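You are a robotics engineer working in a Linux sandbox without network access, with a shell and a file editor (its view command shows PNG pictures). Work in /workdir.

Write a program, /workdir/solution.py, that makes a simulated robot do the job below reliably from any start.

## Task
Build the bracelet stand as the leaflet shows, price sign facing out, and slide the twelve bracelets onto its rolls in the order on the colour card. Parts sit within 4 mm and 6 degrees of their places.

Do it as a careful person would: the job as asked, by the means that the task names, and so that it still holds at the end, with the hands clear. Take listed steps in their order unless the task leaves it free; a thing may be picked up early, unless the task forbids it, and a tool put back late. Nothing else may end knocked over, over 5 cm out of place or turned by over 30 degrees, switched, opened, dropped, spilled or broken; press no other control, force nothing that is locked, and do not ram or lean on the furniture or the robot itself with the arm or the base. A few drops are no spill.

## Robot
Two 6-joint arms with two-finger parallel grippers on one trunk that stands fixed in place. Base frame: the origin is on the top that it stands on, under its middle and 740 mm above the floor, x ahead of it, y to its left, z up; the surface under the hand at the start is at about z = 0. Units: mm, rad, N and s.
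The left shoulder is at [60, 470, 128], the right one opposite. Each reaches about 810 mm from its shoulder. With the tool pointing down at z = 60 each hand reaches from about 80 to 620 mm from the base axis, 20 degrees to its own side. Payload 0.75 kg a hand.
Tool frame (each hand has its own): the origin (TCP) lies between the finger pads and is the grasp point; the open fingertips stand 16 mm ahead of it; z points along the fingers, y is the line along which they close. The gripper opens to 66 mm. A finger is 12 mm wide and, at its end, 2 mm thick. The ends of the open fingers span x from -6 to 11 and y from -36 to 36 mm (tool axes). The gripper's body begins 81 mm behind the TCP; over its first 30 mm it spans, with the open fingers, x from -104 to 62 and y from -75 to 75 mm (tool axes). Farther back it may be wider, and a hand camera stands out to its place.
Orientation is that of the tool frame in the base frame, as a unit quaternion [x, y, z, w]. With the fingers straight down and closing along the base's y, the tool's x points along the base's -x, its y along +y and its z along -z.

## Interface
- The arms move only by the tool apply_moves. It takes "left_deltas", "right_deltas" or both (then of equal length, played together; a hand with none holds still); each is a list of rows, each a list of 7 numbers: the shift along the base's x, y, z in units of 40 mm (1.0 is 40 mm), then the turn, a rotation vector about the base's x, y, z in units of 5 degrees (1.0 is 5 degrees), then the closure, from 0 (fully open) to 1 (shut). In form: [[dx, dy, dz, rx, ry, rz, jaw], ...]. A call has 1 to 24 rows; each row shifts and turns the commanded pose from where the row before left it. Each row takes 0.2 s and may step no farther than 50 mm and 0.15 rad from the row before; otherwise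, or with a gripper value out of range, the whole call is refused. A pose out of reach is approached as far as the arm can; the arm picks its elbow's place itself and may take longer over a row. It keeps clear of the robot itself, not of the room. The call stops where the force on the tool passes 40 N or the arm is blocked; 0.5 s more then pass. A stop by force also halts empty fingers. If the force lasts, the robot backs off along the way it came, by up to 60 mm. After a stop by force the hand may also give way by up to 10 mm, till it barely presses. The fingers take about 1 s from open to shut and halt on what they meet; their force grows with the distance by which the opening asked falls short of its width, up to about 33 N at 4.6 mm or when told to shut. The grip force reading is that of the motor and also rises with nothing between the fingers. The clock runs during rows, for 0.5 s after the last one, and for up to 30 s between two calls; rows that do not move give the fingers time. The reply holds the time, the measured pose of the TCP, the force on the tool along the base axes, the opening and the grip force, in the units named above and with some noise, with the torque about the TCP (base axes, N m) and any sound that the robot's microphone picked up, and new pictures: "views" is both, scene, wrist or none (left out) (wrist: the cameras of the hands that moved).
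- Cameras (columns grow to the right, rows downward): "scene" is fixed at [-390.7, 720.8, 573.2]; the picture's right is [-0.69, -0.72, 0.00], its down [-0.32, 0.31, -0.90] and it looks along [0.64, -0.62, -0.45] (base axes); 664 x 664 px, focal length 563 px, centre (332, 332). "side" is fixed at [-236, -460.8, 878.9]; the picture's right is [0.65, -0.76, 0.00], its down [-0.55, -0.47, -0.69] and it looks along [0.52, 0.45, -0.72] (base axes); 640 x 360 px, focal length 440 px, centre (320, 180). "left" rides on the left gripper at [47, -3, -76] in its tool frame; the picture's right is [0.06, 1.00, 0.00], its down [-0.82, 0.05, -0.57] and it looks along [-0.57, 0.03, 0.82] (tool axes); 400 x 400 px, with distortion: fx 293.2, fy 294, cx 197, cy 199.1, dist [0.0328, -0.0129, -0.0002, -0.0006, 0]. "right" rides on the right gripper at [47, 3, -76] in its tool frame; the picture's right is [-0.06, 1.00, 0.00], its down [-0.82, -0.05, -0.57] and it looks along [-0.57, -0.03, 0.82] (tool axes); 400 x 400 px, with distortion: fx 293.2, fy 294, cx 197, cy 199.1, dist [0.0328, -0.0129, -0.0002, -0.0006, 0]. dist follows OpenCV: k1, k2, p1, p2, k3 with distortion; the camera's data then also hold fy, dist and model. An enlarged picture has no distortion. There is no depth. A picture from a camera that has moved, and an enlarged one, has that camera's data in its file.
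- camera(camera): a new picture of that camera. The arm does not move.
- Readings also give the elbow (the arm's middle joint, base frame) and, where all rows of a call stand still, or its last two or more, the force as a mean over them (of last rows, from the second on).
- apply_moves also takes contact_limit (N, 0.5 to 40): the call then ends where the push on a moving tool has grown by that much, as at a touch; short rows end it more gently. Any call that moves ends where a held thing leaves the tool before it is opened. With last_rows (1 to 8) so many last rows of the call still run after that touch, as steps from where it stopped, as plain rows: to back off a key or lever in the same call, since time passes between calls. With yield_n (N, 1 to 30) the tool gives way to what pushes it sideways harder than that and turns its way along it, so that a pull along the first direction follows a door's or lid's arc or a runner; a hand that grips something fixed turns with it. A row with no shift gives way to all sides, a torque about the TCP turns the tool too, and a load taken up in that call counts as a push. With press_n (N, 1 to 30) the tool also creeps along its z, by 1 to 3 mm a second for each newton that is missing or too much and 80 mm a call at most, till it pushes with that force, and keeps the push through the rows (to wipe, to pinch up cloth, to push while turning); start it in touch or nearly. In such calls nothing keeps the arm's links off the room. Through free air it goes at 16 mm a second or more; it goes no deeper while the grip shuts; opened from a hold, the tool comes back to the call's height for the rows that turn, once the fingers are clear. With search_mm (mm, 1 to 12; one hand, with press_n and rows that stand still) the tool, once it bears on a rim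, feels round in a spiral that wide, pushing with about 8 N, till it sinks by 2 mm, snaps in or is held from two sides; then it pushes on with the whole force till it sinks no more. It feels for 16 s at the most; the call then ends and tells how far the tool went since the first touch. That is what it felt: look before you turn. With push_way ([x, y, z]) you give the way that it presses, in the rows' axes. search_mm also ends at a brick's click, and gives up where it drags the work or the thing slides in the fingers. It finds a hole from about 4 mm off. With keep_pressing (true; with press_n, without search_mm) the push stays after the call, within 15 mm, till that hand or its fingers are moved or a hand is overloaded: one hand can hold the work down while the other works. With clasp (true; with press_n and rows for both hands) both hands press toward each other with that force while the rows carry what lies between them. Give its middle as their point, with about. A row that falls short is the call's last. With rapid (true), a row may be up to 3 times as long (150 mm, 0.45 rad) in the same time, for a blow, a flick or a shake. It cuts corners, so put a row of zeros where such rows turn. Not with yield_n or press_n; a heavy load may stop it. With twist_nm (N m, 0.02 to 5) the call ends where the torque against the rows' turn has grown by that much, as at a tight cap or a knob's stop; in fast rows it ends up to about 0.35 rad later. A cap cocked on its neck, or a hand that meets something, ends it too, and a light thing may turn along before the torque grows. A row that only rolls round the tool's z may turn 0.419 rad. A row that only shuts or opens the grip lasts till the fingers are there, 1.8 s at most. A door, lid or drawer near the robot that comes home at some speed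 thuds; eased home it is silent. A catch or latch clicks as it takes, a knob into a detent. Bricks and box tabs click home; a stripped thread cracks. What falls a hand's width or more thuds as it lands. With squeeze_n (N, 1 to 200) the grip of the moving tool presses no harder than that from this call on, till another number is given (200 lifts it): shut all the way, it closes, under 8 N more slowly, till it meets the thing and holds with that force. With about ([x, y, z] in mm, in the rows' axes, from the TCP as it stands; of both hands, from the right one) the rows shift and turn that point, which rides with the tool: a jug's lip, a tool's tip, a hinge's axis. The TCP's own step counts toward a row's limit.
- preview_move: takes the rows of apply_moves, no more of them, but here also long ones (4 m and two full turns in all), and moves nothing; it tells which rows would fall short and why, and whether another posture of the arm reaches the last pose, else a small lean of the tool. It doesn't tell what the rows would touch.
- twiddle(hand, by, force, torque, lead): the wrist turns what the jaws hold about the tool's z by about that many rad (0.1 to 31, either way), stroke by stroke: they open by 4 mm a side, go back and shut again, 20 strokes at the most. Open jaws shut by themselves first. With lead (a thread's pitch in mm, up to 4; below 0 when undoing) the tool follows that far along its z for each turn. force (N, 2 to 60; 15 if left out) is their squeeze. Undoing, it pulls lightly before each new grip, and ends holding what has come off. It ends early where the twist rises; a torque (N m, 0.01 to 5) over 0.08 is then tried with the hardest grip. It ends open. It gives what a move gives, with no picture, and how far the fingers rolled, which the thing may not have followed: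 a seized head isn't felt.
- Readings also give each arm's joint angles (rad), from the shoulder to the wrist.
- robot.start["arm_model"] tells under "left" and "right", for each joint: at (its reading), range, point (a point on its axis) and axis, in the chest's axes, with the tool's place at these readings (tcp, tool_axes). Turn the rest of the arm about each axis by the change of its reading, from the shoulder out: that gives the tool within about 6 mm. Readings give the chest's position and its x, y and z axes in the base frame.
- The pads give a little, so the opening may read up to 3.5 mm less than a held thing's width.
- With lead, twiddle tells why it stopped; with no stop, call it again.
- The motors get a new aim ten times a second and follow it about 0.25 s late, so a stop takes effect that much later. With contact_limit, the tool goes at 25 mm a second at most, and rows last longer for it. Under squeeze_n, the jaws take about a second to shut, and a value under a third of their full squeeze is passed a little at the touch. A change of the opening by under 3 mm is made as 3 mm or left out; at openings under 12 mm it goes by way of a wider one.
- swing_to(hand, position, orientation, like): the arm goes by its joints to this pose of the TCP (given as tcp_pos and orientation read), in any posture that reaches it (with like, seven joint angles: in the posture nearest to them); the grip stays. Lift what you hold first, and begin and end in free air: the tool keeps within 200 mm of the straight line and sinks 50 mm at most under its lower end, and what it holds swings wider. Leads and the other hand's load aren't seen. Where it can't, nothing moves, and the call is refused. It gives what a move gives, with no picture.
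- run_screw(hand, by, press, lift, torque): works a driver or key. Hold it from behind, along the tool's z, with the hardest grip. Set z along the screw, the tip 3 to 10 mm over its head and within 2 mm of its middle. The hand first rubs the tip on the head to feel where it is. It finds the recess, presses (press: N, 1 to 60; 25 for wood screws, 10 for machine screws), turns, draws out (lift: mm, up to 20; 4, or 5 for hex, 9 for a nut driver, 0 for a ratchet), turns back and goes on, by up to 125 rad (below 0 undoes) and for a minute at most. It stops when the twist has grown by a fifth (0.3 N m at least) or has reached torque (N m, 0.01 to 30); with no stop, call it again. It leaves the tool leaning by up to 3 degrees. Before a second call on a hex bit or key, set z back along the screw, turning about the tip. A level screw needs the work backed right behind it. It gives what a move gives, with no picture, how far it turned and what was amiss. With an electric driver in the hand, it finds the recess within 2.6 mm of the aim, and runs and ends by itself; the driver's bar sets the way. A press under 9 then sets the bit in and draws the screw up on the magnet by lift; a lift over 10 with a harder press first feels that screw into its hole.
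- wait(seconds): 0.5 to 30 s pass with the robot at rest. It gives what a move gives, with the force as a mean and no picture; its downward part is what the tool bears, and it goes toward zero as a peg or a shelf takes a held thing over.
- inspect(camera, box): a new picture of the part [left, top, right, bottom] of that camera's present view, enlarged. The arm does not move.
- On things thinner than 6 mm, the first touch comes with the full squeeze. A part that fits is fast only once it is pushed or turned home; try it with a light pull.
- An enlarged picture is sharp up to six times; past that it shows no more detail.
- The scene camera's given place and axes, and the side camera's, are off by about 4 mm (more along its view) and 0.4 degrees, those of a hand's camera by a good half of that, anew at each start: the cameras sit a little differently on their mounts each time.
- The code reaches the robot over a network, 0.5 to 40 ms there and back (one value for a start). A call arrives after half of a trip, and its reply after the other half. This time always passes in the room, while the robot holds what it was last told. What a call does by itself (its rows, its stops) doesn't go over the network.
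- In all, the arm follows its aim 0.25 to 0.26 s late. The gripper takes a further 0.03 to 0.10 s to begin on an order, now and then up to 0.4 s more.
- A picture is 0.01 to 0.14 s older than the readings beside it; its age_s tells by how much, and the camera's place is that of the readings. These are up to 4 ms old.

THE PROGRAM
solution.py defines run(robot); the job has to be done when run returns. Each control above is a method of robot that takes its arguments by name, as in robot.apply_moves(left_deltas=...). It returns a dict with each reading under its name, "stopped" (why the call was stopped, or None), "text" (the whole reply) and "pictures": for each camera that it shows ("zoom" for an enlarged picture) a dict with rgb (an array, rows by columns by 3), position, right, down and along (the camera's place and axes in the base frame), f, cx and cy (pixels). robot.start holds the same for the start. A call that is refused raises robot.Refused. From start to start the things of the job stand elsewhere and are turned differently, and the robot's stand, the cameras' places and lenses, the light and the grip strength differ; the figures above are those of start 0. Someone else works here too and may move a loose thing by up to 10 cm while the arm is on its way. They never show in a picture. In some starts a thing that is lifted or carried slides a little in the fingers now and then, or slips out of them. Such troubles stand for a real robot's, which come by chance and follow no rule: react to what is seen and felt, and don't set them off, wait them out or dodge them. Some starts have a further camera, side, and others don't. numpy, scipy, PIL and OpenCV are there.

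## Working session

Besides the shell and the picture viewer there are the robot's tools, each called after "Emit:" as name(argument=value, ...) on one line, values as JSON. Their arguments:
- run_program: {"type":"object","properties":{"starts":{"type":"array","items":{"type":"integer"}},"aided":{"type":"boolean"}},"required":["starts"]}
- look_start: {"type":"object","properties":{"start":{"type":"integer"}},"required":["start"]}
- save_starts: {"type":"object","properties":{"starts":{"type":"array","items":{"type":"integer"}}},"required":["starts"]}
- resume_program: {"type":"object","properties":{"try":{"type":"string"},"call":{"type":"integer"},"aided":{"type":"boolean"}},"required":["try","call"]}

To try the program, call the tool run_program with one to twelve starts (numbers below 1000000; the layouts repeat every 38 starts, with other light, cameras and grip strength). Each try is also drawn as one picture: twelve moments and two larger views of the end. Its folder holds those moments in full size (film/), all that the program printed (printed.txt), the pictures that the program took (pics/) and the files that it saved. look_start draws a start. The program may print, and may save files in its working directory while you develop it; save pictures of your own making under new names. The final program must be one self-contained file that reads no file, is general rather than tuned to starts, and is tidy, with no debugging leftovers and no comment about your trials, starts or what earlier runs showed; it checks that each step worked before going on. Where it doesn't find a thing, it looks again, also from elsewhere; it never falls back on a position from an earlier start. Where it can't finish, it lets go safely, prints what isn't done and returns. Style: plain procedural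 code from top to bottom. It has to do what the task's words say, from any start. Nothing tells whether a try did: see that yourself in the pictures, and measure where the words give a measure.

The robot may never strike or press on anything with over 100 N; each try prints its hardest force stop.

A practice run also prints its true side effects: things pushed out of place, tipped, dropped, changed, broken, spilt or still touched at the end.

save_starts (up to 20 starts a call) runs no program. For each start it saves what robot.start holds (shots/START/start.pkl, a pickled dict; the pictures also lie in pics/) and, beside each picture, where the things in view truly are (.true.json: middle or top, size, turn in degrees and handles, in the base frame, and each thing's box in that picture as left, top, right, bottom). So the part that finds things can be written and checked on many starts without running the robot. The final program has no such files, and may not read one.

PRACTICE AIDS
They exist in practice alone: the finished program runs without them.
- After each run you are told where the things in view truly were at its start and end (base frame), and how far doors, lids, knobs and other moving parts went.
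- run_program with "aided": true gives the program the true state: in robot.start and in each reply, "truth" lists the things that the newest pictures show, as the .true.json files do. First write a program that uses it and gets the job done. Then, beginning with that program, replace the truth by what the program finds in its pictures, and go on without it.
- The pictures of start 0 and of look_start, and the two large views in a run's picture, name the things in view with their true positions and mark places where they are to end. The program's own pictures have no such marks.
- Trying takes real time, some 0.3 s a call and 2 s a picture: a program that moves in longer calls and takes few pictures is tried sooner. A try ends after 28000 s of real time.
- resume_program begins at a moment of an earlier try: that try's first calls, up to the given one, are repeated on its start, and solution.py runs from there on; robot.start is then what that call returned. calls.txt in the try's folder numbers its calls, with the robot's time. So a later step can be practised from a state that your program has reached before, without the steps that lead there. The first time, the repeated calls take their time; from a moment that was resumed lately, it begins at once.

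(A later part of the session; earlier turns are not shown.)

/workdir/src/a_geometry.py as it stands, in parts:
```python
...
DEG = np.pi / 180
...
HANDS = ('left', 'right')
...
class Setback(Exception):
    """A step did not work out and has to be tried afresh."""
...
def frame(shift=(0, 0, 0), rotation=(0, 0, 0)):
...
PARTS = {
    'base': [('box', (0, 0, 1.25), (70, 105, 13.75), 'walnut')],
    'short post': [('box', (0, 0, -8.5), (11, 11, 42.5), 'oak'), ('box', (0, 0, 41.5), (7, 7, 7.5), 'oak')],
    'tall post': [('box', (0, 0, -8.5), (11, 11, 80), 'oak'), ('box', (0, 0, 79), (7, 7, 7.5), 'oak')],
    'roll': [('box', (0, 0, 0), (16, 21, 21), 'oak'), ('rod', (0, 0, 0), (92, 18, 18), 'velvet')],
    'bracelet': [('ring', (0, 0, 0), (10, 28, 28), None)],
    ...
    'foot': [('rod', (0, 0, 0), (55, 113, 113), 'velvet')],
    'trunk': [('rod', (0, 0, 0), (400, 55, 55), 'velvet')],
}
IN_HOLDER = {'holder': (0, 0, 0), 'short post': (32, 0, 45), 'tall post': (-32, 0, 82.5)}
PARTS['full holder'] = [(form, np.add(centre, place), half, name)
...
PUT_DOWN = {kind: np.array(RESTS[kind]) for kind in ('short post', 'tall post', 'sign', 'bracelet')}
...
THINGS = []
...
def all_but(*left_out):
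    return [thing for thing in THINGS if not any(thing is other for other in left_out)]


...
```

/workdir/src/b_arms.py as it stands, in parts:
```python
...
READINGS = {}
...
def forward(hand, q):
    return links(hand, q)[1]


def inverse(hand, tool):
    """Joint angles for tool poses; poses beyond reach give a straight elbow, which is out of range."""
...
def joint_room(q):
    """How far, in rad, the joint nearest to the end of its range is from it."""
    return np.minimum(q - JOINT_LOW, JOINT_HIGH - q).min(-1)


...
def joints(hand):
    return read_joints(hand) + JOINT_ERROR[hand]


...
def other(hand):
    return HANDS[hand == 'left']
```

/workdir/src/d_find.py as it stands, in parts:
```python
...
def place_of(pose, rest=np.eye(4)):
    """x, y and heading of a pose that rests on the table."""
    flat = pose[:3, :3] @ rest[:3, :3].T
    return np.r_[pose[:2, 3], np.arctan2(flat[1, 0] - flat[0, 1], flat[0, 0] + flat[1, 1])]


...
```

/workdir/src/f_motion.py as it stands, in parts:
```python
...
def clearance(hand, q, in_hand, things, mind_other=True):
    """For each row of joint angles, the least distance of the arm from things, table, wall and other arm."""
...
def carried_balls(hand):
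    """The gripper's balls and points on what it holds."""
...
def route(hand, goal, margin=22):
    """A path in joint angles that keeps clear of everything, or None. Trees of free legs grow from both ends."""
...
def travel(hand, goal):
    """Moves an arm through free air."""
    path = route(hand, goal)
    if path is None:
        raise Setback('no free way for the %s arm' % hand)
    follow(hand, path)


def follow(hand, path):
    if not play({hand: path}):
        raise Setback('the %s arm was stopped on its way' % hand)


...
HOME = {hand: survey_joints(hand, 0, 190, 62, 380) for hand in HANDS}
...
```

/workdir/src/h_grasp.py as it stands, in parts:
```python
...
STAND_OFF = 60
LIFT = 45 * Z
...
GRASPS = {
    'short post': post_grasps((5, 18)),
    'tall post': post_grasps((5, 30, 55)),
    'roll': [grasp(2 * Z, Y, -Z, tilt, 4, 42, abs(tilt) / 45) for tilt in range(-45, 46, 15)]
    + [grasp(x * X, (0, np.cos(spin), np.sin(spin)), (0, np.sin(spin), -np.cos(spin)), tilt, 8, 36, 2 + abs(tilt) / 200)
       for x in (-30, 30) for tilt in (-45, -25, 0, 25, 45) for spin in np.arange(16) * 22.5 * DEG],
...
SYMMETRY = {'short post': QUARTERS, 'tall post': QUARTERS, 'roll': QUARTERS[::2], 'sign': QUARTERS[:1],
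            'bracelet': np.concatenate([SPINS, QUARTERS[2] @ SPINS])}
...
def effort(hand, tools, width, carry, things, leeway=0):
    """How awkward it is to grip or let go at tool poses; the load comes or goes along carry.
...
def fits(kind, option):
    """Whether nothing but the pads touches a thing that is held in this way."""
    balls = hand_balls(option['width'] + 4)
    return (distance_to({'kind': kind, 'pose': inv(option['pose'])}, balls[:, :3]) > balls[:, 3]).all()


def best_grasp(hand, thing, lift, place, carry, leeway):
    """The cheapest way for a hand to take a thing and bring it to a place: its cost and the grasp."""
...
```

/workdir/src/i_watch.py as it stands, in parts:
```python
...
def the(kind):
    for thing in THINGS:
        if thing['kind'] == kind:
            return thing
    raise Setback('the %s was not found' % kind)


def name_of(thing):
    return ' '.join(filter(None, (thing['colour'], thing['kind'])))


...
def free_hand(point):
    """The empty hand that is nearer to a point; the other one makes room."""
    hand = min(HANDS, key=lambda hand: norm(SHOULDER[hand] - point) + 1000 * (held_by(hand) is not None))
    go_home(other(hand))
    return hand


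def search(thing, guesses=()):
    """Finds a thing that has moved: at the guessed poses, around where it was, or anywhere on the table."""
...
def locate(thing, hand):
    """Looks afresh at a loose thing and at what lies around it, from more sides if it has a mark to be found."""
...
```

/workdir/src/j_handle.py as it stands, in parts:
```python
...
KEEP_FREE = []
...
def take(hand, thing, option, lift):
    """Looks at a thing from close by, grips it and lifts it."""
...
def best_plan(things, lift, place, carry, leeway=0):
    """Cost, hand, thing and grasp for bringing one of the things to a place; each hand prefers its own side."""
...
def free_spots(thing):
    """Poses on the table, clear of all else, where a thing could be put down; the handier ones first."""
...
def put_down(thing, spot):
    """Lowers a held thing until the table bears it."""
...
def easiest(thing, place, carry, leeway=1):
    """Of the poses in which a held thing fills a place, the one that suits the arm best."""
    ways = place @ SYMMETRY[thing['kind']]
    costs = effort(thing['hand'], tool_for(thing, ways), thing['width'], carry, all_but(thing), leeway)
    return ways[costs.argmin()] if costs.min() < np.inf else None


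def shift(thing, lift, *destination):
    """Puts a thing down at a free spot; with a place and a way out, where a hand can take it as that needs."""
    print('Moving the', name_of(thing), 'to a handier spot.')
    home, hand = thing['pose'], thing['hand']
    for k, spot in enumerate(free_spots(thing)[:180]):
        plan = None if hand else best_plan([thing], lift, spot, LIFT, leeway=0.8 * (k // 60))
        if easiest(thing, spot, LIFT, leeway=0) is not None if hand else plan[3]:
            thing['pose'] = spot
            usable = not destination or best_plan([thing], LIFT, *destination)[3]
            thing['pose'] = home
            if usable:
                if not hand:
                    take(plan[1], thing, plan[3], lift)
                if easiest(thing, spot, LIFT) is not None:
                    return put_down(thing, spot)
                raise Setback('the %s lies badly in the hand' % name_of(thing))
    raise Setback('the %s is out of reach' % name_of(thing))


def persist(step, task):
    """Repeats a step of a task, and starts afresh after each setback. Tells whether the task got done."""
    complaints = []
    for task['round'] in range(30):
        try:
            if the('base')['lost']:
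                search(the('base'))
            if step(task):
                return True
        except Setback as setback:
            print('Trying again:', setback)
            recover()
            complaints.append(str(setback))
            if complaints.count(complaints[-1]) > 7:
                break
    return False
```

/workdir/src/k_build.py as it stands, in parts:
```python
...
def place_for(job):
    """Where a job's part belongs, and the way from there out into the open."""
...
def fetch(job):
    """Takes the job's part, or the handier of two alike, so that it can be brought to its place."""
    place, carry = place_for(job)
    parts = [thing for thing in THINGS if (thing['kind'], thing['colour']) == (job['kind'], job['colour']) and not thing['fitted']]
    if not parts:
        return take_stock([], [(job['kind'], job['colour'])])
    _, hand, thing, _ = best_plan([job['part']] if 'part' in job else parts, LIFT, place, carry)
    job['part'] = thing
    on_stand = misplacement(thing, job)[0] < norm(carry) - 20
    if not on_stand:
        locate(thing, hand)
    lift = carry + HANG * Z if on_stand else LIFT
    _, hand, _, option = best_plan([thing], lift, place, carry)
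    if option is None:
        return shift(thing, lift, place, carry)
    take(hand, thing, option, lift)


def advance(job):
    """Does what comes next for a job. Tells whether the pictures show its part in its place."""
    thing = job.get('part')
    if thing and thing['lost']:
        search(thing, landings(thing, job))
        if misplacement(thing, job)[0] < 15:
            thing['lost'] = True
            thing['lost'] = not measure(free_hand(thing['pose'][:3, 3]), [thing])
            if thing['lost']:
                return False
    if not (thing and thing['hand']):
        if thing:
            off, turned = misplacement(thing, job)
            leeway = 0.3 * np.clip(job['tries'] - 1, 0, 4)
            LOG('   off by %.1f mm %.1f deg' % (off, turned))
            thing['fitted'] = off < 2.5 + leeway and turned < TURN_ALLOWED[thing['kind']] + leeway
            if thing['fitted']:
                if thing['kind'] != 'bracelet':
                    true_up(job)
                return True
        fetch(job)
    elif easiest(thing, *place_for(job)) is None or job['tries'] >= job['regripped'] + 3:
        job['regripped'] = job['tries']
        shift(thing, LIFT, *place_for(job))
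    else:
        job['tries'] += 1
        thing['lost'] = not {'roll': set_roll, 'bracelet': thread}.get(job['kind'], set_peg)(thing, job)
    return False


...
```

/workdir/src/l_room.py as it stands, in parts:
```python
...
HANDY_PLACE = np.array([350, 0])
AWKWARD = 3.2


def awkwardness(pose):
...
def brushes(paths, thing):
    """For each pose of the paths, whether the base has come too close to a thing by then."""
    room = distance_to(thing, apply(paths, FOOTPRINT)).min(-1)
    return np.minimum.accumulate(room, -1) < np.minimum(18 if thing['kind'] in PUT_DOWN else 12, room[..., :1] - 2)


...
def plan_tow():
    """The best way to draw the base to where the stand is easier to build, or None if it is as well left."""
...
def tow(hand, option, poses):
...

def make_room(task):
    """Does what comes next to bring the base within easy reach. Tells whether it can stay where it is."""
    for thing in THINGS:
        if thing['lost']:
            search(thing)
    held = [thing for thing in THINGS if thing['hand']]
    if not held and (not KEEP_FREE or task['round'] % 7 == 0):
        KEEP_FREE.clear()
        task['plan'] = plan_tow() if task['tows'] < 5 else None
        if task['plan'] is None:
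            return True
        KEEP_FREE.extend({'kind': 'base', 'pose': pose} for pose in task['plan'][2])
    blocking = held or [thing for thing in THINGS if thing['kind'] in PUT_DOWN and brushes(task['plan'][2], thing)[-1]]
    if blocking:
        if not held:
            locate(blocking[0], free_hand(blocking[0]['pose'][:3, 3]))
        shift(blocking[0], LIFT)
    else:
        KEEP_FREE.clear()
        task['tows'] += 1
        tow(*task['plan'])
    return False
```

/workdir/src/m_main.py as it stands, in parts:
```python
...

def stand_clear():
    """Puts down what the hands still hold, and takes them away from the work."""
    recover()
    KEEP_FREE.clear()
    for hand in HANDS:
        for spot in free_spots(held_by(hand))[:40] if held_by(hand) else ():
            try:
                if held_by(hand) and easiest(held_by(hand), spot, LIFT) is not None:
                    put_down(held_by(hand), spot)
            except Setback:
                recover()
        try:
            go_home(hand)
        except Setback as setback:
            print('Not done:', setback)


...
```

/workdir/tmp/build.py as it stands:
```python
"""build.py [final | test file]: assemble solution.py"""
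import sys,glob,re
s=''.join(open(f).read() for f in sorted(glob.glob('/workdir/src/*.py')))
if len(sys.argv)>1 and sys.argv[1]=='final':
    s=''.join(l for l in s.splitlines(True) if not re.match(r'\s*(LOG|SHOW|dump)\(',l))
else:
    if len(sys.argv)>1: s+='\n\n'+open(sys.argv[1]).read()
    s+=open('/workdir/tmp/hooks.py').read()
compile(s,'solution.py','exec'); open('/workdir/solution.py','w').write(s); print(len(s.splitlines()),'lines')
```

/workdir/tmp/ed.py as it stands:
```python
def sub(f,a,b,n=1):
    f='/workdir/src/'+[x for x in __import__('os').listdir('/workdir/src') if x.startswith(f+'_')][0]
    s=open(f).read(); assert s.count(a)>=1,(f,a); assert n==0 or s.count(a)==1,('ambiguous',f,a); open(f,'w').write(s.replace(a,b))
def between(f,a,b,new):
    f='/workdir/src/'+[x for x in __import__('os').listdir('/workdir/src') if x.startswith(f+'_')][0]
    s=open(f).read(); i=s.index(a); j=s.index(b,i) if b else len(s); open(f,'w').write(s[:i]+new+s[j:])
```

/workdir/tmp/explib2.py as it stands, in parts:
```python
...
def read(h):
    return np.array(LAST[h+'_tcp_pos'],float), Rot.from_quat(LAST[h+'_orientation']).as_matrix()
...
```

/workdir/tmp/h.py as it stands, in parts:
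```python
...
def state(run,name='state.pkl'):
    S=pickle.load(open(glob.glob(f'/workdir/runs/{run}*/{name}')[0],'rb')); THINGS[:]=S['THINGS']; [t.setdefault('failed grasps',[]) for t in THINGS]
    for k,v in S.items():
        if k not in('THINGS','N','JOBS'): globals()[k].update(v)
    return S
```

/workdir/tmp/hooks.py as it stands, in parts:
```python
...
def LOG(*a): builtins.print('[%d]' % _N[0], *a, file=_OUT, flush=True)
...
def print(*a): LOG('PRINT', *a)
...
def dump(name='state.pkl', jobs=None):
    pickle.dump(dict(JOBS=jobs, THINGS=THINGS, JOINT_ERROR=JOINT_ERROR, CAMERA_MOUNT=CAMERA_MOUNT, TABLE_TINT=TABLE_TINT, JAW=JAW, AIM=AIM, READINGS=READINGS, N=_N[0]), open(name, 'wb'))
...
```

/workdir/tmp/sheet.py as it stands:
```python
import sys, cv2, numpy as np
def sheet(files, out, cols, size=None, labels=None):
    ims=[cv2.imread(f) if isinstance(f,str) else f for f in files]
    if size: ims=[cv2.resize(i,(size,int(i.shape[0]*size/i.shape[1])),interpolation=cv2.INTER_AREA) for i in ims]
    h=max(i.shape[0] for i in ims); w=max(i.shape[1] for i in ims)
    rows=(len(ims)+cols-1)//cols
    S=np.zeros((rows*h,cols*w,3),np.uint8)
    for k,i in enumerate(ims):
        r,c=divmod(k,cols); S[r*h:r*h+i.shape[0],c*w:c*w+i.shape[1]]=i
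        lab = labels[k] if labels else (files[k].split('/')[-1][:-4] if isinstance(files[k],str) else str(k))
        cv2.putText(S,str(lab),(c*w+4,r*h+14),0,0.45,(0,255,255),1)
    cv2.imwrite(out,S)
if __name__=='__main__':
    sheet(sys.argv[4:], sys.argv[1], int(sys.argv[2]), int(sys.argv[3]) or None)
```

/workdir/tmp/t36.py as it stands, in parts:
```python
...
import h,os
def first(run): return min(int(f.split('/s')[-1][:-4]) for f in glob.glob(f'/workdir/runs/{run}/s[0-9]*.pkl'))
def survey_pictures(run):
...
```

```bash
cd /workdir; cat tmp/h.py | head -60; cat tmp/hooks.py; grep -n "purple" -A12 runs/033_start14/out.txt | tail -50 | cut -c1-170
```

```text
import sys,pickle,glob,time,json
sys.path.insert(0,'/workdir/tmp')
from sheet import sheet
LOG=SHOW=lambda *a,**k:None
for _f in sorted(glob.glob('/workdir/src/*.py')): exec(compile(open(_f).read(),_f,'exec'))
np.set_printoptions(precision=2,suppress=True,linewidth=170)
def overlay(pic,things=None,scale=1,col=(0,255,0),crop=None):
    im=cv2.resize(pic['rgb'][...,::-1].clip(0,255).astype(np.uint8),None,fx=scale,fy=scale,interpolation=cv2.INTER_CUBIC)
    eye=pic['pose'][:3,3]
    for t in (THINGS if things is None else things):
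        P,W=edge_points(t,eye,max(.5,3*norm(t['pose'][:3,3]-eye)/pic['f'])); s=in_sight(pic,P,THINGS+[t])
        for u in project(pic,P[s])[0]: cv2.circle(im,tuple(np.int32(((u+.5)*scale-.5)*16)),6,col,-1,cv2.LINE_AA,4)
    return im
def truth_things(T):
    out=[]
    for t in T:
        n=t['name']; c=np.array(t['centre'],float); M=frame(c)@turn(Z,t['yaw']*DEG)
        k='base' if 'base' in n else 'short post' if 'short' in n else 'tall post' if 'tall' in n else 'roll' if 'roll' in n else 'bracelet' if 'bracelet' in n else None
        if k=='bracelet' and c[2]<15: M=M@turn(Y,np.pi/2)
        if k: out.append((k,M))
    return out
RUNS=['007_start13']+['008_start%d'%n for n in (0,2,43,9,49,12,17,56)]
def load(run):
    L=pickle.load(open(f'/workdir/runs/{run}/log.pkl','rb')); return L
def pics_of(L,tags=('survey','calib')):
    out=[]
    for e in L:
        if e['tag'] in tags and e.get('pictures'):
            READINGS.update(e)
            for h in HANDS:
                if h in e['pictures']: out.append(dict(develop(h,e['pictures'][h]),tag=e['tag']))
    return out
PC={'red':(0,0,255),'orange':(0,128,255),'yellow':(0,255,255),'green':(0,200,0),'teal':(255,255,0),'purple':(255,0,200),'walnut':(60,40,150),'oak':(60,140,190),'velvet':(150,0,0),'pale':(255,255,255)}
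def paintview(p):
    im=sum(paint(p,k)[...,None]*np.array(c) for k,c in PC.items())
    return (im*p['free'][...,None]+40*~p['free'][...,None]).clip(0,255).astype(np.uint8)
def recs(run):
    R=pickle.load(open(glob.glob(f'/workdir/runs/{run}*/aligns.pkl')[0],'rb'))
    for r in R:
        r['pictures']=[dict(p,rgb=p['rgb'].astype(np.float32),paints={}) for p in r['pictures']]
    return R
def replay(r,jitter=0,spread=None):
    TABLE_TINT.update(r['tint']); THINGS[:]=r['others']+r['things']
    return align(r['things'],r['pictures'],r['spread'] if spread is None else spread,r['others'])
def dif(r,motion):
    P=r['things'][0]['pose']; return difference(P,motion@P)/np.repeat([1,DEG],3)
def view_rec(r,motion,scale=1):
    THINGS[:]=r['others']+[dict(t,pose=motion@t['pose']) for t in r['things']]
    return [overlay(p,THINGS[len(r['others']):],scale) for p in r['pictures']]
def state(run,name='state.pkl'):
    S=pickle.load(open(glob.glob(f'/workdir/runs/{run}*/{name}')[0],'rb')); THINGS[:]=S['THINGS']; [t.setdefault('failed grasps',[]) for t in THINGS]
    for k,v in S.items():
        if k not in('THINGS','N','JOBS'): globals()[k].update(v)
    return S


import sys, builtins, pickle, time, traceback, os
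np.set_printoptions(precision=2, suppress=True, linewidth=170)
_OUT = open('out.txt', 'w'); _N = [0, 0]; _T0 = time.time(); TRUTH = {}; _KEEP = []
def LOG(*a): builtins.print('[%d]' % _N[0], *a, file=_OUT, flush=True)
def SHOW(pic, tag, things=None):
    im = pic['rgb'][..., ::-1].clip(0, 255).astype(np.uint8).copy(); eye = pic['pose'][:3, 3]
    for t in (THINGS if things is None else things):
        if t['kind'] in ('trunk', 'foot'): continue
        P, W = edge_points(t, eye, max(.5, 5 * norm(t['pose'][:3, 3] - eye) / pic['f'])); s = in_sight(pic, P, THINGS)
        for u in project(pic, P[s])[0]: cv2.circle(im, tuple(np.int32(u * 16)), 8, (0, 255, 0), -1, cv2.LINE_AA, 4)
    _N[1] += 1; cv2.imwrite('v%03d_%s.jpg' % (_N[1], tag.replace(' ', '_')), im, [cv2.IMWRITE_JPEG_QUALITY, 88]); LOG('   view', _N[1], tag)
def print(*a): LOG('PRINT', *a)
_call = call
def call(control, **a):
    r = _call(control, **a); _N[0] += 1
    if r.get('truth'): TRUTH['now'] = r['truth']
    if 'out of reach' in r['text'] or 'heard' in r['text'] or 'sound' in r['text']:
        LOG('TEXT', [l for l in r['text'].split('\n') if 'out of reach' in l or 'heard' in l or 'sound' in l])
    return r
def truth(name, near=None):
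    c = [t for t in TRUTH.get('now', []) if name in t['name']]
    if near is not None: c = sorted(c, key=lambda t: norm(np.array(t['centre']) - near))[:1]
    return [(t['centre'], t['yaw'], t.get('tilt')) for t in c]
def dump(name='state.pkl', jobs=None):
    pickle.dump(dict(JOBS=jobs, THINGS=THINGS, JOINT_ERROR=JOINT_ERROR, CAMERA_MOUNT=CAMERA_MOUNT, TABLE_TINT=TABLE_TINT, JAW=JAW, AIM=AIM, READINGS=READINGS, N=_N[0]), open(name, 'wb'))
_run = run
def run(robot):
    try: _run(robot)
    except Exception: LOG(traceback.format_exc()); builtins.print(traceback.format_exc()[-600:])
    dump(); LOG('real time', round(time.time() - _T0), 'cpu', round(time.process_time()))
def restore(path):
    S = pickle.load(open(path, 'rb'))
    THINGS[:] = S['THINGS']; _N[0] = S['N']
    for t in THINGS: t.setdefault('lost', False); t.setdefault('failed grasps', [])
    for k, v in S.items():
        if k not in ('THINGS', 'N', 'READINGS', 'JOBS'): globals()[k].update(v)
    return S.get('JOBS')
def begin(robot, path=None):
    global ROBOT
    ROBOT = robot; READINGS.update({k: v for k, v in robot.start.items() if k.startswith(HANDS)})
    if path: return restore(path)
def kind_of(kind): return [t for t in THINGS if t['kind'] == kind]
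_align = align; _REC = []; _PIC = {}
def align(things, pictures, spread, others=None):
    res = _align(things, pictures, spread, others)
    if sys._getframe(1).f_code.co_name in ('refit', 'steady'):
        for p in pictures:
            if id(p['rgb']) not in _PIC: _PIC[id(p['rgb'])] = p['rgb'], p['rgb'].clip(0, 255).round().astype(np.uint8)
        _REC.append(dict(N=_N[0], things=[dict(t) for t in things], others=[dict(t) for t in others], spread=spread, res=res, tint=dict(TABLE_TINT),
                         pictures=[dict(p, rgb=_PIC[id(p['rgb'])][1], paints={}) for p in pictures]))
    return res
_run2 = run
def run(robot):
    _run2(robot); pickle.dump(_REC, open('aligns.pkl', 'wb'))
_call3 = call; _MOT = []
def call(control, **a):
    before = {h: read_joints(h) for h in HANDS}
    r = _call3(control, **a)
    _MOT.append(dict(N=_N[0], control=control, args=a, before=before, after={h: read_joints(h) for h in HANDS}, clock=r.get('clock'), stopped=r.get('stopped'), short='out of reach' in r['text'],
                     held={h: held_by(h) and held_by(h)['kind'] for h in HANDS}, force={h: READINGS[h + '_ft_force'] for h in HANDS}, who=[f.name for f in traceback.extract_stack()[-5:-1]]))
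    return r
_run3 = run
def run(robot):
    _run3(robot); pickle.dump(_MOT, open('motion.pkl', 'wb'))
508-[400]    view 76 measure
509-[400]    off by 0.6 mm 0.3 deg
510-[400] == tall post 
511-[402]    refit holder [-0.32 -0.92 -0.37  0.02  0.12 -0.19] share 0.98 paint 0.54 doubt 0.79
512-[402]    refit sign [-0.57  3.29 -0.2   0.03  0.03 -0.6 ] share 1.00 paint 0.87 doubt 1.10
513-[402]    refit tall post [-0.71 -0.65  0.21 -0.02 -0.06 -0.69] share 0.92 paint 0.91 doubt 1.02
514-[402]    view 77 locate
515-[406]    refit tall post [-0.51 -0.24 -0.9  -0.03  0.21  1.23] share 0.99 paint 0.97 doubt 0.54
516-[406]    view 78 take
517-[409]    at grasp [-2.41  0.88 -0.48] dislike 0.0
518-[410]    gripped 21.0 33.2
--
636:[549] == purple bracelet -50
637:[551]    refit purple bracelet [ 0.43  1.26  0.26  0.03 -0.06  0.03] share 0.95 paint 0.84 doubt 0.74
638-[551]    view 105 locate
639-[551] PRINT Trying again: no free way for the left arm
640-[553]    off by 131.1 mm 89.9 deg
641:[555]    refit purple bracelet [-0.25 -0.14  0.12  0.03  0.08  0.  ] share 0.98 paint 0.89 doubt 0.74
642-[555]    view 106 locate
643-[555] PRINT Trying again: no free way for the left arm
644-[557]    off by 130.8 mm 89.9 deg
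645:[559]    refit purple bracelet [-0.11  0.22  0.18 -0.01  0.06 -0.01] share 0.94 paint 0.81 doubt 0.75
646-[559]    view 107 locate
647-[559] PRINT Trying again: no free way for the left arm
648-[561]    off by 130.7 mm 89.9 deg
649:[563]    refit purple bracelet [-0.13  0.17 -0.14 -0.01  0.09 -0.02] share 0.95 paint 0.76 doubt 0.74
650-[563]    view 108 locate
651-[563] PRINT Trying again: no free way for the left arm
652-[565]    off by 130.7 mm 89.9 deg
653:[567]    refit purple bracelet [ 0.27 -0.12  0.01  0.08 -0.    0.02] share 0.95 paint 0.84 doubt 0.73
654-[567]    view 109 locate
655-[567] PRINT Trying again: no free way for the left arm
656-[569]    off by 130.9 mm 90.0 deg
657:[571]    refit purple bracelet [-0.02 -0.18  0.09 -0.04 -0.09 -0.01] share 0.93 paint 0.86 doubt 0.74
658-[571]    view 110 locate
659-[571] PRINT Trying again: no free way for the left arm
660-[573]    off by 130.8 mm 89.9 deg
661:[575]    refit purple bracelet [ 0.18 -0.19 -0.03 -0.01 -0.02 -0.  ] share 0.95 paint 0.82 doubt 0.74
662-[575]    view 111 locate
663-[575] PRINT Trying again: no free way for the left arm
664-[577]    off by 130.9 mm 89.9 deg
665:[579]    refit purple bracelet [-0.28  0.06  0.24 -0.    0.05 -0.01] share 0.95 paint 0.84 doubt 0.73
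666-[579]    view 112 locate
667:[583]    refit purple bracelet [0.44 1.11 1.89 0.07 0.17 0.  ] share 0.96 paint 0.87 doubt 0.33
668-[583]    view 113 take
669-[586]    at grasp [-0.95 -0.83 -1.  ] dislike 1.9444444444444444
670-[587]    gripped 55.2 11.8
671-[588] PRINT Trying again: no free way for the left arm
672:[590] PRINT Stopped: the purple bracelet could not be fitted. Not done: purple bracelet, teal bracelet, red bracelet, orange bracelet, sign.
673-[628] real time 728 cpu 182
```

```bash
cd /workdir; cat > tmp/t40.py <<'E'
exec(open('/workdir/tmp/h.py').read())
S=state('033_start14','s549.pkl'); jobs=S['JOBS']
job=next(j for j in jobs if not j.get('part',{}).get('fitted'))
print(job['kind'],job['colour'],job['station'])
for t in THINGS: print(name_of(t), t['pose'][:3,3].round(), t['pose'][:3,0].round(2), t['fitted'])
place,carry=place_for(job)
parts=[t for t in THINGS if (t['kind'],t['colour'])==(job['kind'],job['colour']) and not t['fitted']]
c,hand,thing,opt=best_plan(parts,LIFT,place,carry)
print(c,hand,opt['dislike'],opt['width'])
tool=thing['pose']@opt['pose']; print(tool)
q=inverse(hand,tool@frame(-STAND_OFF*Z)); print(q, joint_room(q))
READINGS[hand+'_finger_gap']=66
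b=carried_balls(hand)
for t in THINGS: 
    c=clearance(hand,q[None],b,[t])[0]
    if c<25: print(name_of(t),c)
for k in range(4):
    t0=time.time(); p=route(hand,q); print(None if p is None else len(p), time.time()-t0)
E
python3 tmp/t40.py; python3 tmp/sheet.py tmp/o.png 3 400 runs/033_start14/v105_locate.jpg runs/033_start14/v112_locate.jpg runs/033_start14/v113_take.jpg
```

```text
bracelet purple -50
trunk [0. 0. 0.] [ 0.  0. -1.] False
foot [ 60. 470.  55.] [ 0.  0. -1.] False
foot [  60. -470.   55.] [ 0.  0. -1.] False
base [394.   3.  15.] [ 0. -1.  0.] False
card [611. 275.  72.] [-0.22 -0.98 -0.  ] False
leaflet [ 604. -356.  135.] [-0.03 -1.    0.01] False
holder [504. 275.  11.] [0.05 1.   0.  ] False
short post [359.   3.  61.] [ 0.01  1.   -0.  ] True
tall post [459.   4.  99.] [ 1.  0. -0.] True
roll [359.   4. 116.] [-0.01 -1.    0.  ] True
rack [285. 254.   7.] [ 0. -1.  0.] False
roll [459.   4. 192.] [ 0.02 -1.    0.01] True
rack [ 289. -247.    7.] [ 0.01  1.   -0.  ] False
red bracelet [390. 266.   8.] [ 0. -0. -1.] False
orange bracelet [151. -73.  10.] [ 0. -0. -1.] False
yellow bracelet [359.  32. 109.] [ 0.02 -1.    0.01] True
green bracelet [458.  32. 185.] [-0.02 -1.    0.01] True
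teal bracelet [ 329. -122.    9.] [ 0. -0. -1.] False
purple bracelet [359. -68. 109.] [0. 1. 0.] True
red bracelet [358. -23. 109.] [-0.03 -1.    0.  ] True
orange bracelet [360.  54. 109.] [-0.02 -1.    0.01] True
yellow bracelet [460. -25. 185.] [0.   1.   0.01] True
green bracelet [360. -46. 109.] [-0.01  1.    0.01] True
teal bracelet [359.  76. 109.] [ 0.01 -1.    0.01] True
purple bracelet [575.  82.   9.] [ 0.01 -0.   -1.  ] False
sign [459. 425.  19.] [-0.78  0.63  0.01] False
11.167366279367887 left 0.4444444444444444 56
[[ -0.61   0.49   0.62 570.87]
 [  0.34   0.87  -0.35  84.62]
 [ -0.71   0.    -0.7   19.89]
 [  0.     0.     0.     1.  ]]
[-0.7   0.52  1.6   0.52  0.28 -0.64] 0.058174717091852374
base 24.4901903582909
roll 14.992157523415905
None 2.700637102127075
None 2.604130268096924
None 2.4792184829711914
None 2.5347399711608887
```

View /workdir/tmp/o.png

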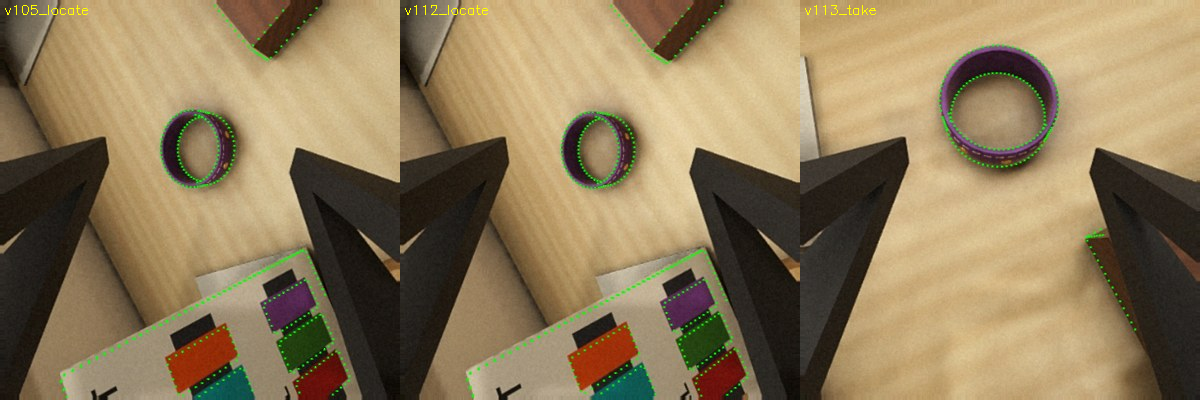

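```bash
cd /workdir; cat >> tmp/t40.py <<'E'
print('start',joints(hand),joints(other(hand)))
things=all_but(None)
for sh in [(0,0,20),(0,0,50),(-20,0,20),(0,20,0),(0,50,0),(0,50,50),(-30,30,30)]:
    qq=inverse(hand,frame(sh)@forward(hand,q)); print(sh,round(joint_room(qq),2),clearance(hand,qq[None],b,things))
p=np.linspace(q,HOME[hand],12); print(clearance(hand,p,b,things))
for t in THINGS: 
    c=clearance(hand,p,b,[t])
    if c.min()<25: print(name_of(t),c)
for m in (15,10):
    t0=time.time(); p=route(hand,q,m); print(m,None if p is None else len(p), time.time()-t0)
E
python3 tmp/t40.py | tail -n +35
```

```text
roll 14.992157523415905
None 2.7944953441619873
None 2.774275064468384
None 2.5403194427490234
None 2.6299500465393066
start [ 0.01 -0.33  1.67  0.    1.92  0.02] [-0.01 -0.32  1.66 -0.01  1.93 -0.01]
(0, 0, 20) 0.1 [-2.06]
(0, 0, 50) 0.18 [-30.7]
(-20, 0, 20) 0.09 [2.26]
(0, 20, 0) 0.02 [18.11]
(0, 50, 0) -0.03 [12.96]
(0, 50, 50) 0.1 [16.32]
(-30, 30, 30) 0.05 [9.52]
[14.99  8.56 30.   30.   30.   30.   30.   30.   30.   30.   30.   30.  ]
base [24.49 30.   30.   30.   30.   30.   30.   30.   30.   30.   30.   30.  ]
card [30.   17.76 30.   30.   30.   30.   30.   30.   30.   30.   30.   30.  ]
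roll [14.99  8.56 30.   30.   30.   30.   30.   30.   30.   30.   30.   30.  ]
15 27 1.2970490455627441
10 27 0.0955040454864502
```

```bash
cd /workdir; cat tmp/t26.py | head -30; ls runs | tr '\n' ' '; for d in runs/0[23]*; do echo -n "${d##*/}:$(ls $d/s[0-9]*.pkl 2>/dev/null | wc -l) "; done
```

```text
from h import *
import h,os,re
def first_state(run):
    f=sorted(glob.glob(f'/workdir/runs/{run}*/s[0-9]*.pkl'),key=lambda f:int(re.findall(r's(\d+).pkl',f)[0]))[0]
    S=state(run,os.path.basename(f)); READINGS.update(S['READINGS'])
    for t in THINGS:
        if t['kind']=='foot': t['pose'][2,3]=55
    return S
if __name__=='__main__':
  for run in sys.argv[1:]:
    first_state(run); t0=time.time(); logs=[]; h.LOG=lambda *a:logs.append(a)
    plan=plan_tow()
    print(run,(place_of(the('base')['pose'])*(1,1,1/DEG)).round(),'awk %.1f'%logs[0][1],len(logs),'%.1fs'%(time.time()-t0),plan and (plan[0],plan[1]['width'],round(plan[1]['dislike']*60),(place_of(plan[2][-1])*(1,1,1/DEG)).round(),[name_of(t) for t in all_but(the('base')) if brushes(plan[2],t)[-1]],'%.1f'%awkwardness(plan[2][-1])))
002_start0 003_start1 004_start1 004_start13 004_start14 005_start0 006_start0 006_start12 006_start13 006_start17 006_start2 006_start43 006_start49 006_start56 006_start9 007_start13 008_start0 008_start12 008_start17 008_start2 008_start43 008_start49 008_start56 008_start9 009_start13 010_start13 011_start13 012_start13 013_start13 014_start13 015_start13 016_start13 017_start13 018_start13 019_start13 020_start13 021_start9 022_start0 022_start11 022_start13 023_start13 024_start17 024_start18 024_start2 024_start4 024_start5 024_start9 025_start13 026_start1 026_start17 026_start2 026_start3 026_start4 026_start5 026_start6 026_start7 027_start17 028_start3 029_start7 030_start7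 031_start1 032_start1 033_start10 033_start12 033_start14 033_start15 033_start16 033_start19 033_start2 033_start8 020_start13:0 021_start9:17 022_start0:19 022_start11:19 022_start13:18 023_start13:0 024_start17:6 024_start18:19 024_start2:3 024_start4:4 024_start5:11 024_start9:18 025_start13:0 026_start1:18 026_start17:19 026_start2:18 026_start3:18 026_start4:19 026_start5:19 026_start6:18 026_start7:18 027_start17:0 028_start3:0 029_start7:0 030_start7:0 031_start1:0 032_start1:0 033_start10:18 033_start12:18 033_start14:13 033_start15:18 033_start16:18 033_start19:18 033_start2:18 033_start8:1 
```

```bash
cd /workdir; cat > tmp/t41.py <<'E'
from h import *
import os,re
def nth_state(run,n):
    f=sorted(glob.glob(f'/workdir/runs/{run}/s[0-9]*.pkl'),key=lambda f:int(re.findall(r's(\d+).pkl',f)[0]))[n]
    S=state(run,os.path.basename(f)); READINGS.update(S['READINGS'])
    for t in THINGS:
        if t['kind']=='foot': t['pose'][2,3]=55
    return S
PARTS['stand']=[('box',(0,-35,60),(102,40,75),None),('box',(0,65,100),(102,40,110),None)]
def taking(thing,others):
    best=np.inf
    for hand in HANDS:
        for option in sorted(GRASPS[thing['kind']], key=lambda option: option['dislike']):
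            if option['dislike']<best and fits(thing['kind'],option):
                best=min(best,option['dislike']+effort(hand,thing['pose']@SYMMETRY[thing['kind']]@option['pose'],option['width'],LIFT,others).min())
    return best
LAY='022_start0 026_start1 033_start2 026_start3 026_start4 026_start5 026_start6 026_start7 024_start9 033_start10 022_start11 033_start12 022_start13 033_start14 033_start15 033_start16 026_start17 024_start18 033_start19'.split()
if __name__=='__main__':
  for run in LAY:
    nth_state(run,1); g={'kind':'stand','pose':the('base')['pose']}; out=[]
    for t in THINGS:
        if t['kind'] in ('roll','bracelet','sign'):
            a,b=taking(t,all_but(t)),taking(t,all_but(t)+[g])
            if b>3 or b>a+.7: out.append('%s(%d,%d) %.1f/%.1f'%(name_of(t).replace(' bracelet',''),*t['pose'][:2,3],a,b))
    print(run[4:],(place_of(the('base')['pose'])*(1,1,1/DEG)).round(),'; '.join(out))
E
cd tmp; time python3 t41.py
```

```text
start0 [361. 148. 114.] purple(318,281) 1.1/1.9
start1 [394.  32. -89.] red(387,-111) 0.9/1.7; orange(561,120) 1.2/3.2; purple(601,-24) 2.8/inf
start2 [339. -24. 138.] orange(140,1) 1.2/3.6; yellow(236,61) 1.0/2.7; purple(352,-197) 1.3/5.0; sign(599,-34) 3.6/inf
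start3 [396. 101. -90.] red(336,-10) 0.9/3.1; orange(461,-22) 1.2/3.8
start4 [304. -47.  61.] red(317,92) 0.9/1.7
start5 [223.  92.  89.] 
start6 [399.  -0. -90.] orange(308,119) 1.0/1.8
start7 [375. -73. -94.] green(561,-42) 2.1/inf; purple(428,56) 0.9/3.7
start9 [345.  56. -89.] orange(388,187) 1.1/2.0; teal(294,-51) 0.9/inf
start10 [332.  53. -96.] red(306,193) 1.1/2.7; orange(375,176) 1.1/5.0; yellow(432,-86) 1.0/4.0; green(460,189) 1.0/2.5; purple(530,99) 1.2/2.4
start11 [375. -18. 143.] 
start12 [424.  14. -93.] 
start13 [397. 103. -90.] red(472,-10) 1.3/inf; purple(328,-23) 0.9/3.1
start14 [394.   3. -90.] teal(329,-122) 1.0/3.9; purple(543,-80) 1.6/inf; teal(389,137) 1.0/1.9; purple(574,82) 1.9/inf
start15 [398.  -4. -91.] purple(350,-125) 0.9/3.5; purple(588,-8) 3.0/inf
start16 [395.  -2. -90.] red(330,-105) 1.0/inf; teal(428,-117) 0.9/inf; red(366,101) 1.0/inf; sign(571,110) 0.9/3.6
start17 [362. -74.  35.] yellow(571,34) 3.1/inf; green(189,-66) 0.9/1.8; purple(557,-73) 1.6/2.5
start18 [282. -42.  66.] orange(321,92) 0.9/1.7
start19 [400.  -1. -90.] orange(489,-117) 0.9/inf; green(596,68) 2.4/inf; purple(409,147) 0.9/1.9; purple(302,105) 1.0/3.6
real	0m59.898s
user	0m59.328s
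sys	0m0.678s
```

```bash
cd /workdir/tmp; cat ed.py; cat > p40.py <<'E'
from ed import *
sub('f', """    path = route(hand, goal)
    if path is None:
        raise Setback('no free way for the %s arm' % hand)
    follow(hand, path)
""", """    for margin in (22, 13):
        path = route(hand, goal, margin)
        if path is not None:
            return follow(hand, path)
    raise Setback('no free way for the %s arm' % hand)
""")
sub('a', """    'trunk': [('rod', (0, 0, 0), (400, 55, 55), 'velvet')],
""", """    'trunk': [('rod', (0, 0, 0), (400, 55, 55), 'velvet')],
    'built stand': [('box', (0, -35, 60), (102, 40, 75), None), ('box', (0, 65, 100), (102, 40, 110), None)],
""")
between('j', "def shift(thing, lift, *destination):", "def persist(", '''def shift(thing, lift, usable):
    """Puts a thing down at a free spot; usable tells whether it would do where it is then."""
    print('Moving the', name_of(thing), 'to a handier spot.')
    home, hand = thing['pose'], thing['hand']
    for k, spot in enumerate(free_spots(thing)[:180]):
        plan = None if hand else best_plan([thing], lift, spot, LIFT, leeway=0.8 * (k // 60))
        if easiest(thing, spot, LIFT, leeway=0) is not None if hand else plan[3]:
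            thing['pose'] = spot
            will_do = usable()
            thing['pose'] = home
            if will_do:
                if not hand:
                    take(plan[1], thing, plan[3], lift)
                if easiest(thing, spot, LIFT) is not None:
                    return put_down(thing, spot)
                raise Setback('the %s lies badly in the hand' % name_of(thing))
    raise Setback('the %s is out of reach' % name_of(thing))


''')
sub('j', "        except Setback as setback:\n            print('Trying again:', setback)", "        except (Setback, ValueError) as setback:\n            print('Trying again:', setback)")
sub('k', "        return shift(thing, lift, place, carry)", "        return shift(thing, lift, lambda: best_plan([thing], LIFT, place, carry)[3])")
sub('k', "        shift(thing, LIFT, *place_for(job))", "        shift(thing, LIFT, lambda: best_plan([thing], LIFT, *place_for(job))[3])")
between('l', "def make_room(task):", None, '') if False else None
s=open('/workdir/src/l_room.py').read()
s=s[:s.index("def make_room(task):")]+'''def hemming(thing, base_pose):
    """How awkward it is to take a thing from where it lies, now and once the stand has been built."""
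    costs = []
    for stand in ([], [{'kind': 'built stand', 'pose': base_pose, 'hand': None}]):
        THINGS.extend(stand)
        costs.append(min(best_grasp(hand, thing, LIFT, thing['pose'], LIFT, 0)[0] for hand in HANDS))
    THINGS.pop()
    return costs


def put_aside(thing, base_pose):
    if not thing['hand']:
        locate(thing, free_hand(thing['pose'][:3, 3]))
    shift(thing, LIFT, lambda: hemming(thing, base_pose)[1] < HEMMED_IN - 1)


def find_lost():
    for thing in THINGS:
        if thing['lost']:
            search(thing)


def make_room(task):
    """Does what comes next to bring the base within easy reach. Tells whether it can stay where it is."""
    find_lost()
    held = [thing for thing in THINGS if thing['hand']]
    if not held and (not KEEP_FREE or task['round'] % 7 == 0):
        KEEP_FREE.clear()
        task['plan'] = plan_tow() if task['tows'] < 5 else None
        if task['plan'] is None:
            return True
        KEEP_FREE.extend({'kind': 'base', 'pose': pose} for pose in task['plan'][2])
    blocking = held or [thing for thing in THINGS if thing['kind'] in PUT_DOWN and brushes(task['plan'][2], thing)[-1]]
    if blocking:
        put_aside(blocking[0], task['plan'][2][-1])
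    else:
        KEEP_FREE.clear()
        task['tows'] += 1
        tow(*task['plan'])
    return False


def keep_in_reach(task):
    """Moves a part that the stand would hem in. Tells whether it can stay where it is."""
    find_lost()
    thing = task['part']
    if not thing['hand']:
        now, later = hemming(thing, the('base')['pose'])
        if later < max(HEMMED_IN, now + 1.5):
            return True
        LOG('hemmed in', name_of(thing), thing['pose'][:2, 3], now, later)
    put_aside(thing, the('base')['pose'])
    return True
'''
s=s.replace("AWKWARD = 3.2\n","AWKWARD = 3.2\nHEMMED_IN = 6\n")
open('/workdir/src/l_room.py','w').write(s)
sub('m', """            stand_clear()
        dump('s%d.pkl' % _N[0], jobs)
""", """            stand_clear()
        for thing in THINGS:
            if thing['kind'] in ('roll', 'bracelet', 'sign') and not persist(keep_in_reach, {'part': thing}, patience=2):
                stand_clear()
        dump('s%d.pkl' % _N[0], jobs)
""")
sub('j', "def persist(step, task):", "def persist(step, task, patience=7):")
sub('j', "complaints.count(complaints[-1]) > 7", "complaints.count(complaints[-1]) > patience")
E
python3 p40.py; cat > t42.py <<'E'
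from t41 import *
for run in LAY:
    nth_state(run,1); out=[]; t0=time.time()
    for t in THINGS:
        if t['kind'] in ('roll','bracelet','sign'):
            a,b=hemming(t,the('base')['pose'])
            if b>5: out.append('%s%s %.1f/%.1f'%('*'*(not b<max(6,a+1.5)),name_of(t).replace(' bracelet',''),a,b))
    print(run[4:],'%.0fs'%(time.time()-t0),'; '.join(out))
E
python3 t42.py
```

```text
def sub(f,a,b,n=1):
    f='/workdir/src/'+[x for x in __import__('os').listdir('/workdir/src') if x.startswith(f+'_')][0]
    s=open(f).read(); assert s.count(a)>=1,(f,a); assert n==0 or s.count(a)==1,('ambiguous',f,a); open(f,'w').write(s.replace(a,b))
def between(f,a,b,new):
    f='/workdir/src/'+[x for x in __import__('os').listdir('/workdir/src') if x.startswith(f+'_')][0]
    s=open(f).read(); i=s.index(a); j=s.index(b,i) if b else len(s); open(f,'w').write(s[:i]+new+s[j:])
start0 6s 
start1 6s *orange 2.4/6.3; *purple 5.2/inf
start2 6s orange 1.6/5.8; purple 2.2/5.9; *sign 6.1/inf
start3 6s red 1.7/5.8; *orange 2.2/6.1
start4 6s 
start5 7s 
start6 7s 
start7 6s *green 4.2/inf; *purple 1.6/6.3
start9 9s *teal 1.6/inf
start10 7s orange 1.9/5.9; yellow 1.7/5.6
start11 7s 
start12 7s 
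start13 8s *red 2.5/inf
start14 8s *teal 1.7/6.3; *purple 3.1/inf; *purple 3.7/inf
start15 7s purple 1.6/5.4; *purple 5.6/inf
start16 7s *red 1.7/inf; *teal 1.6/inf; *red 1.7/inf; *sign 1.5/6.6
start17 7s *yellow 5.8/inf
start18 7s 
start19 6s *orange 1.7/inf; *green 4.6/inf; purple 1.7/5.6
```

```bash
cd /workdir; python3 tmp/build.py && python3 -c "import ast;ast.parse(open('solution.py').read())" && wc -l solution.py
```

```text
2087 lines
2087 solution.py
```

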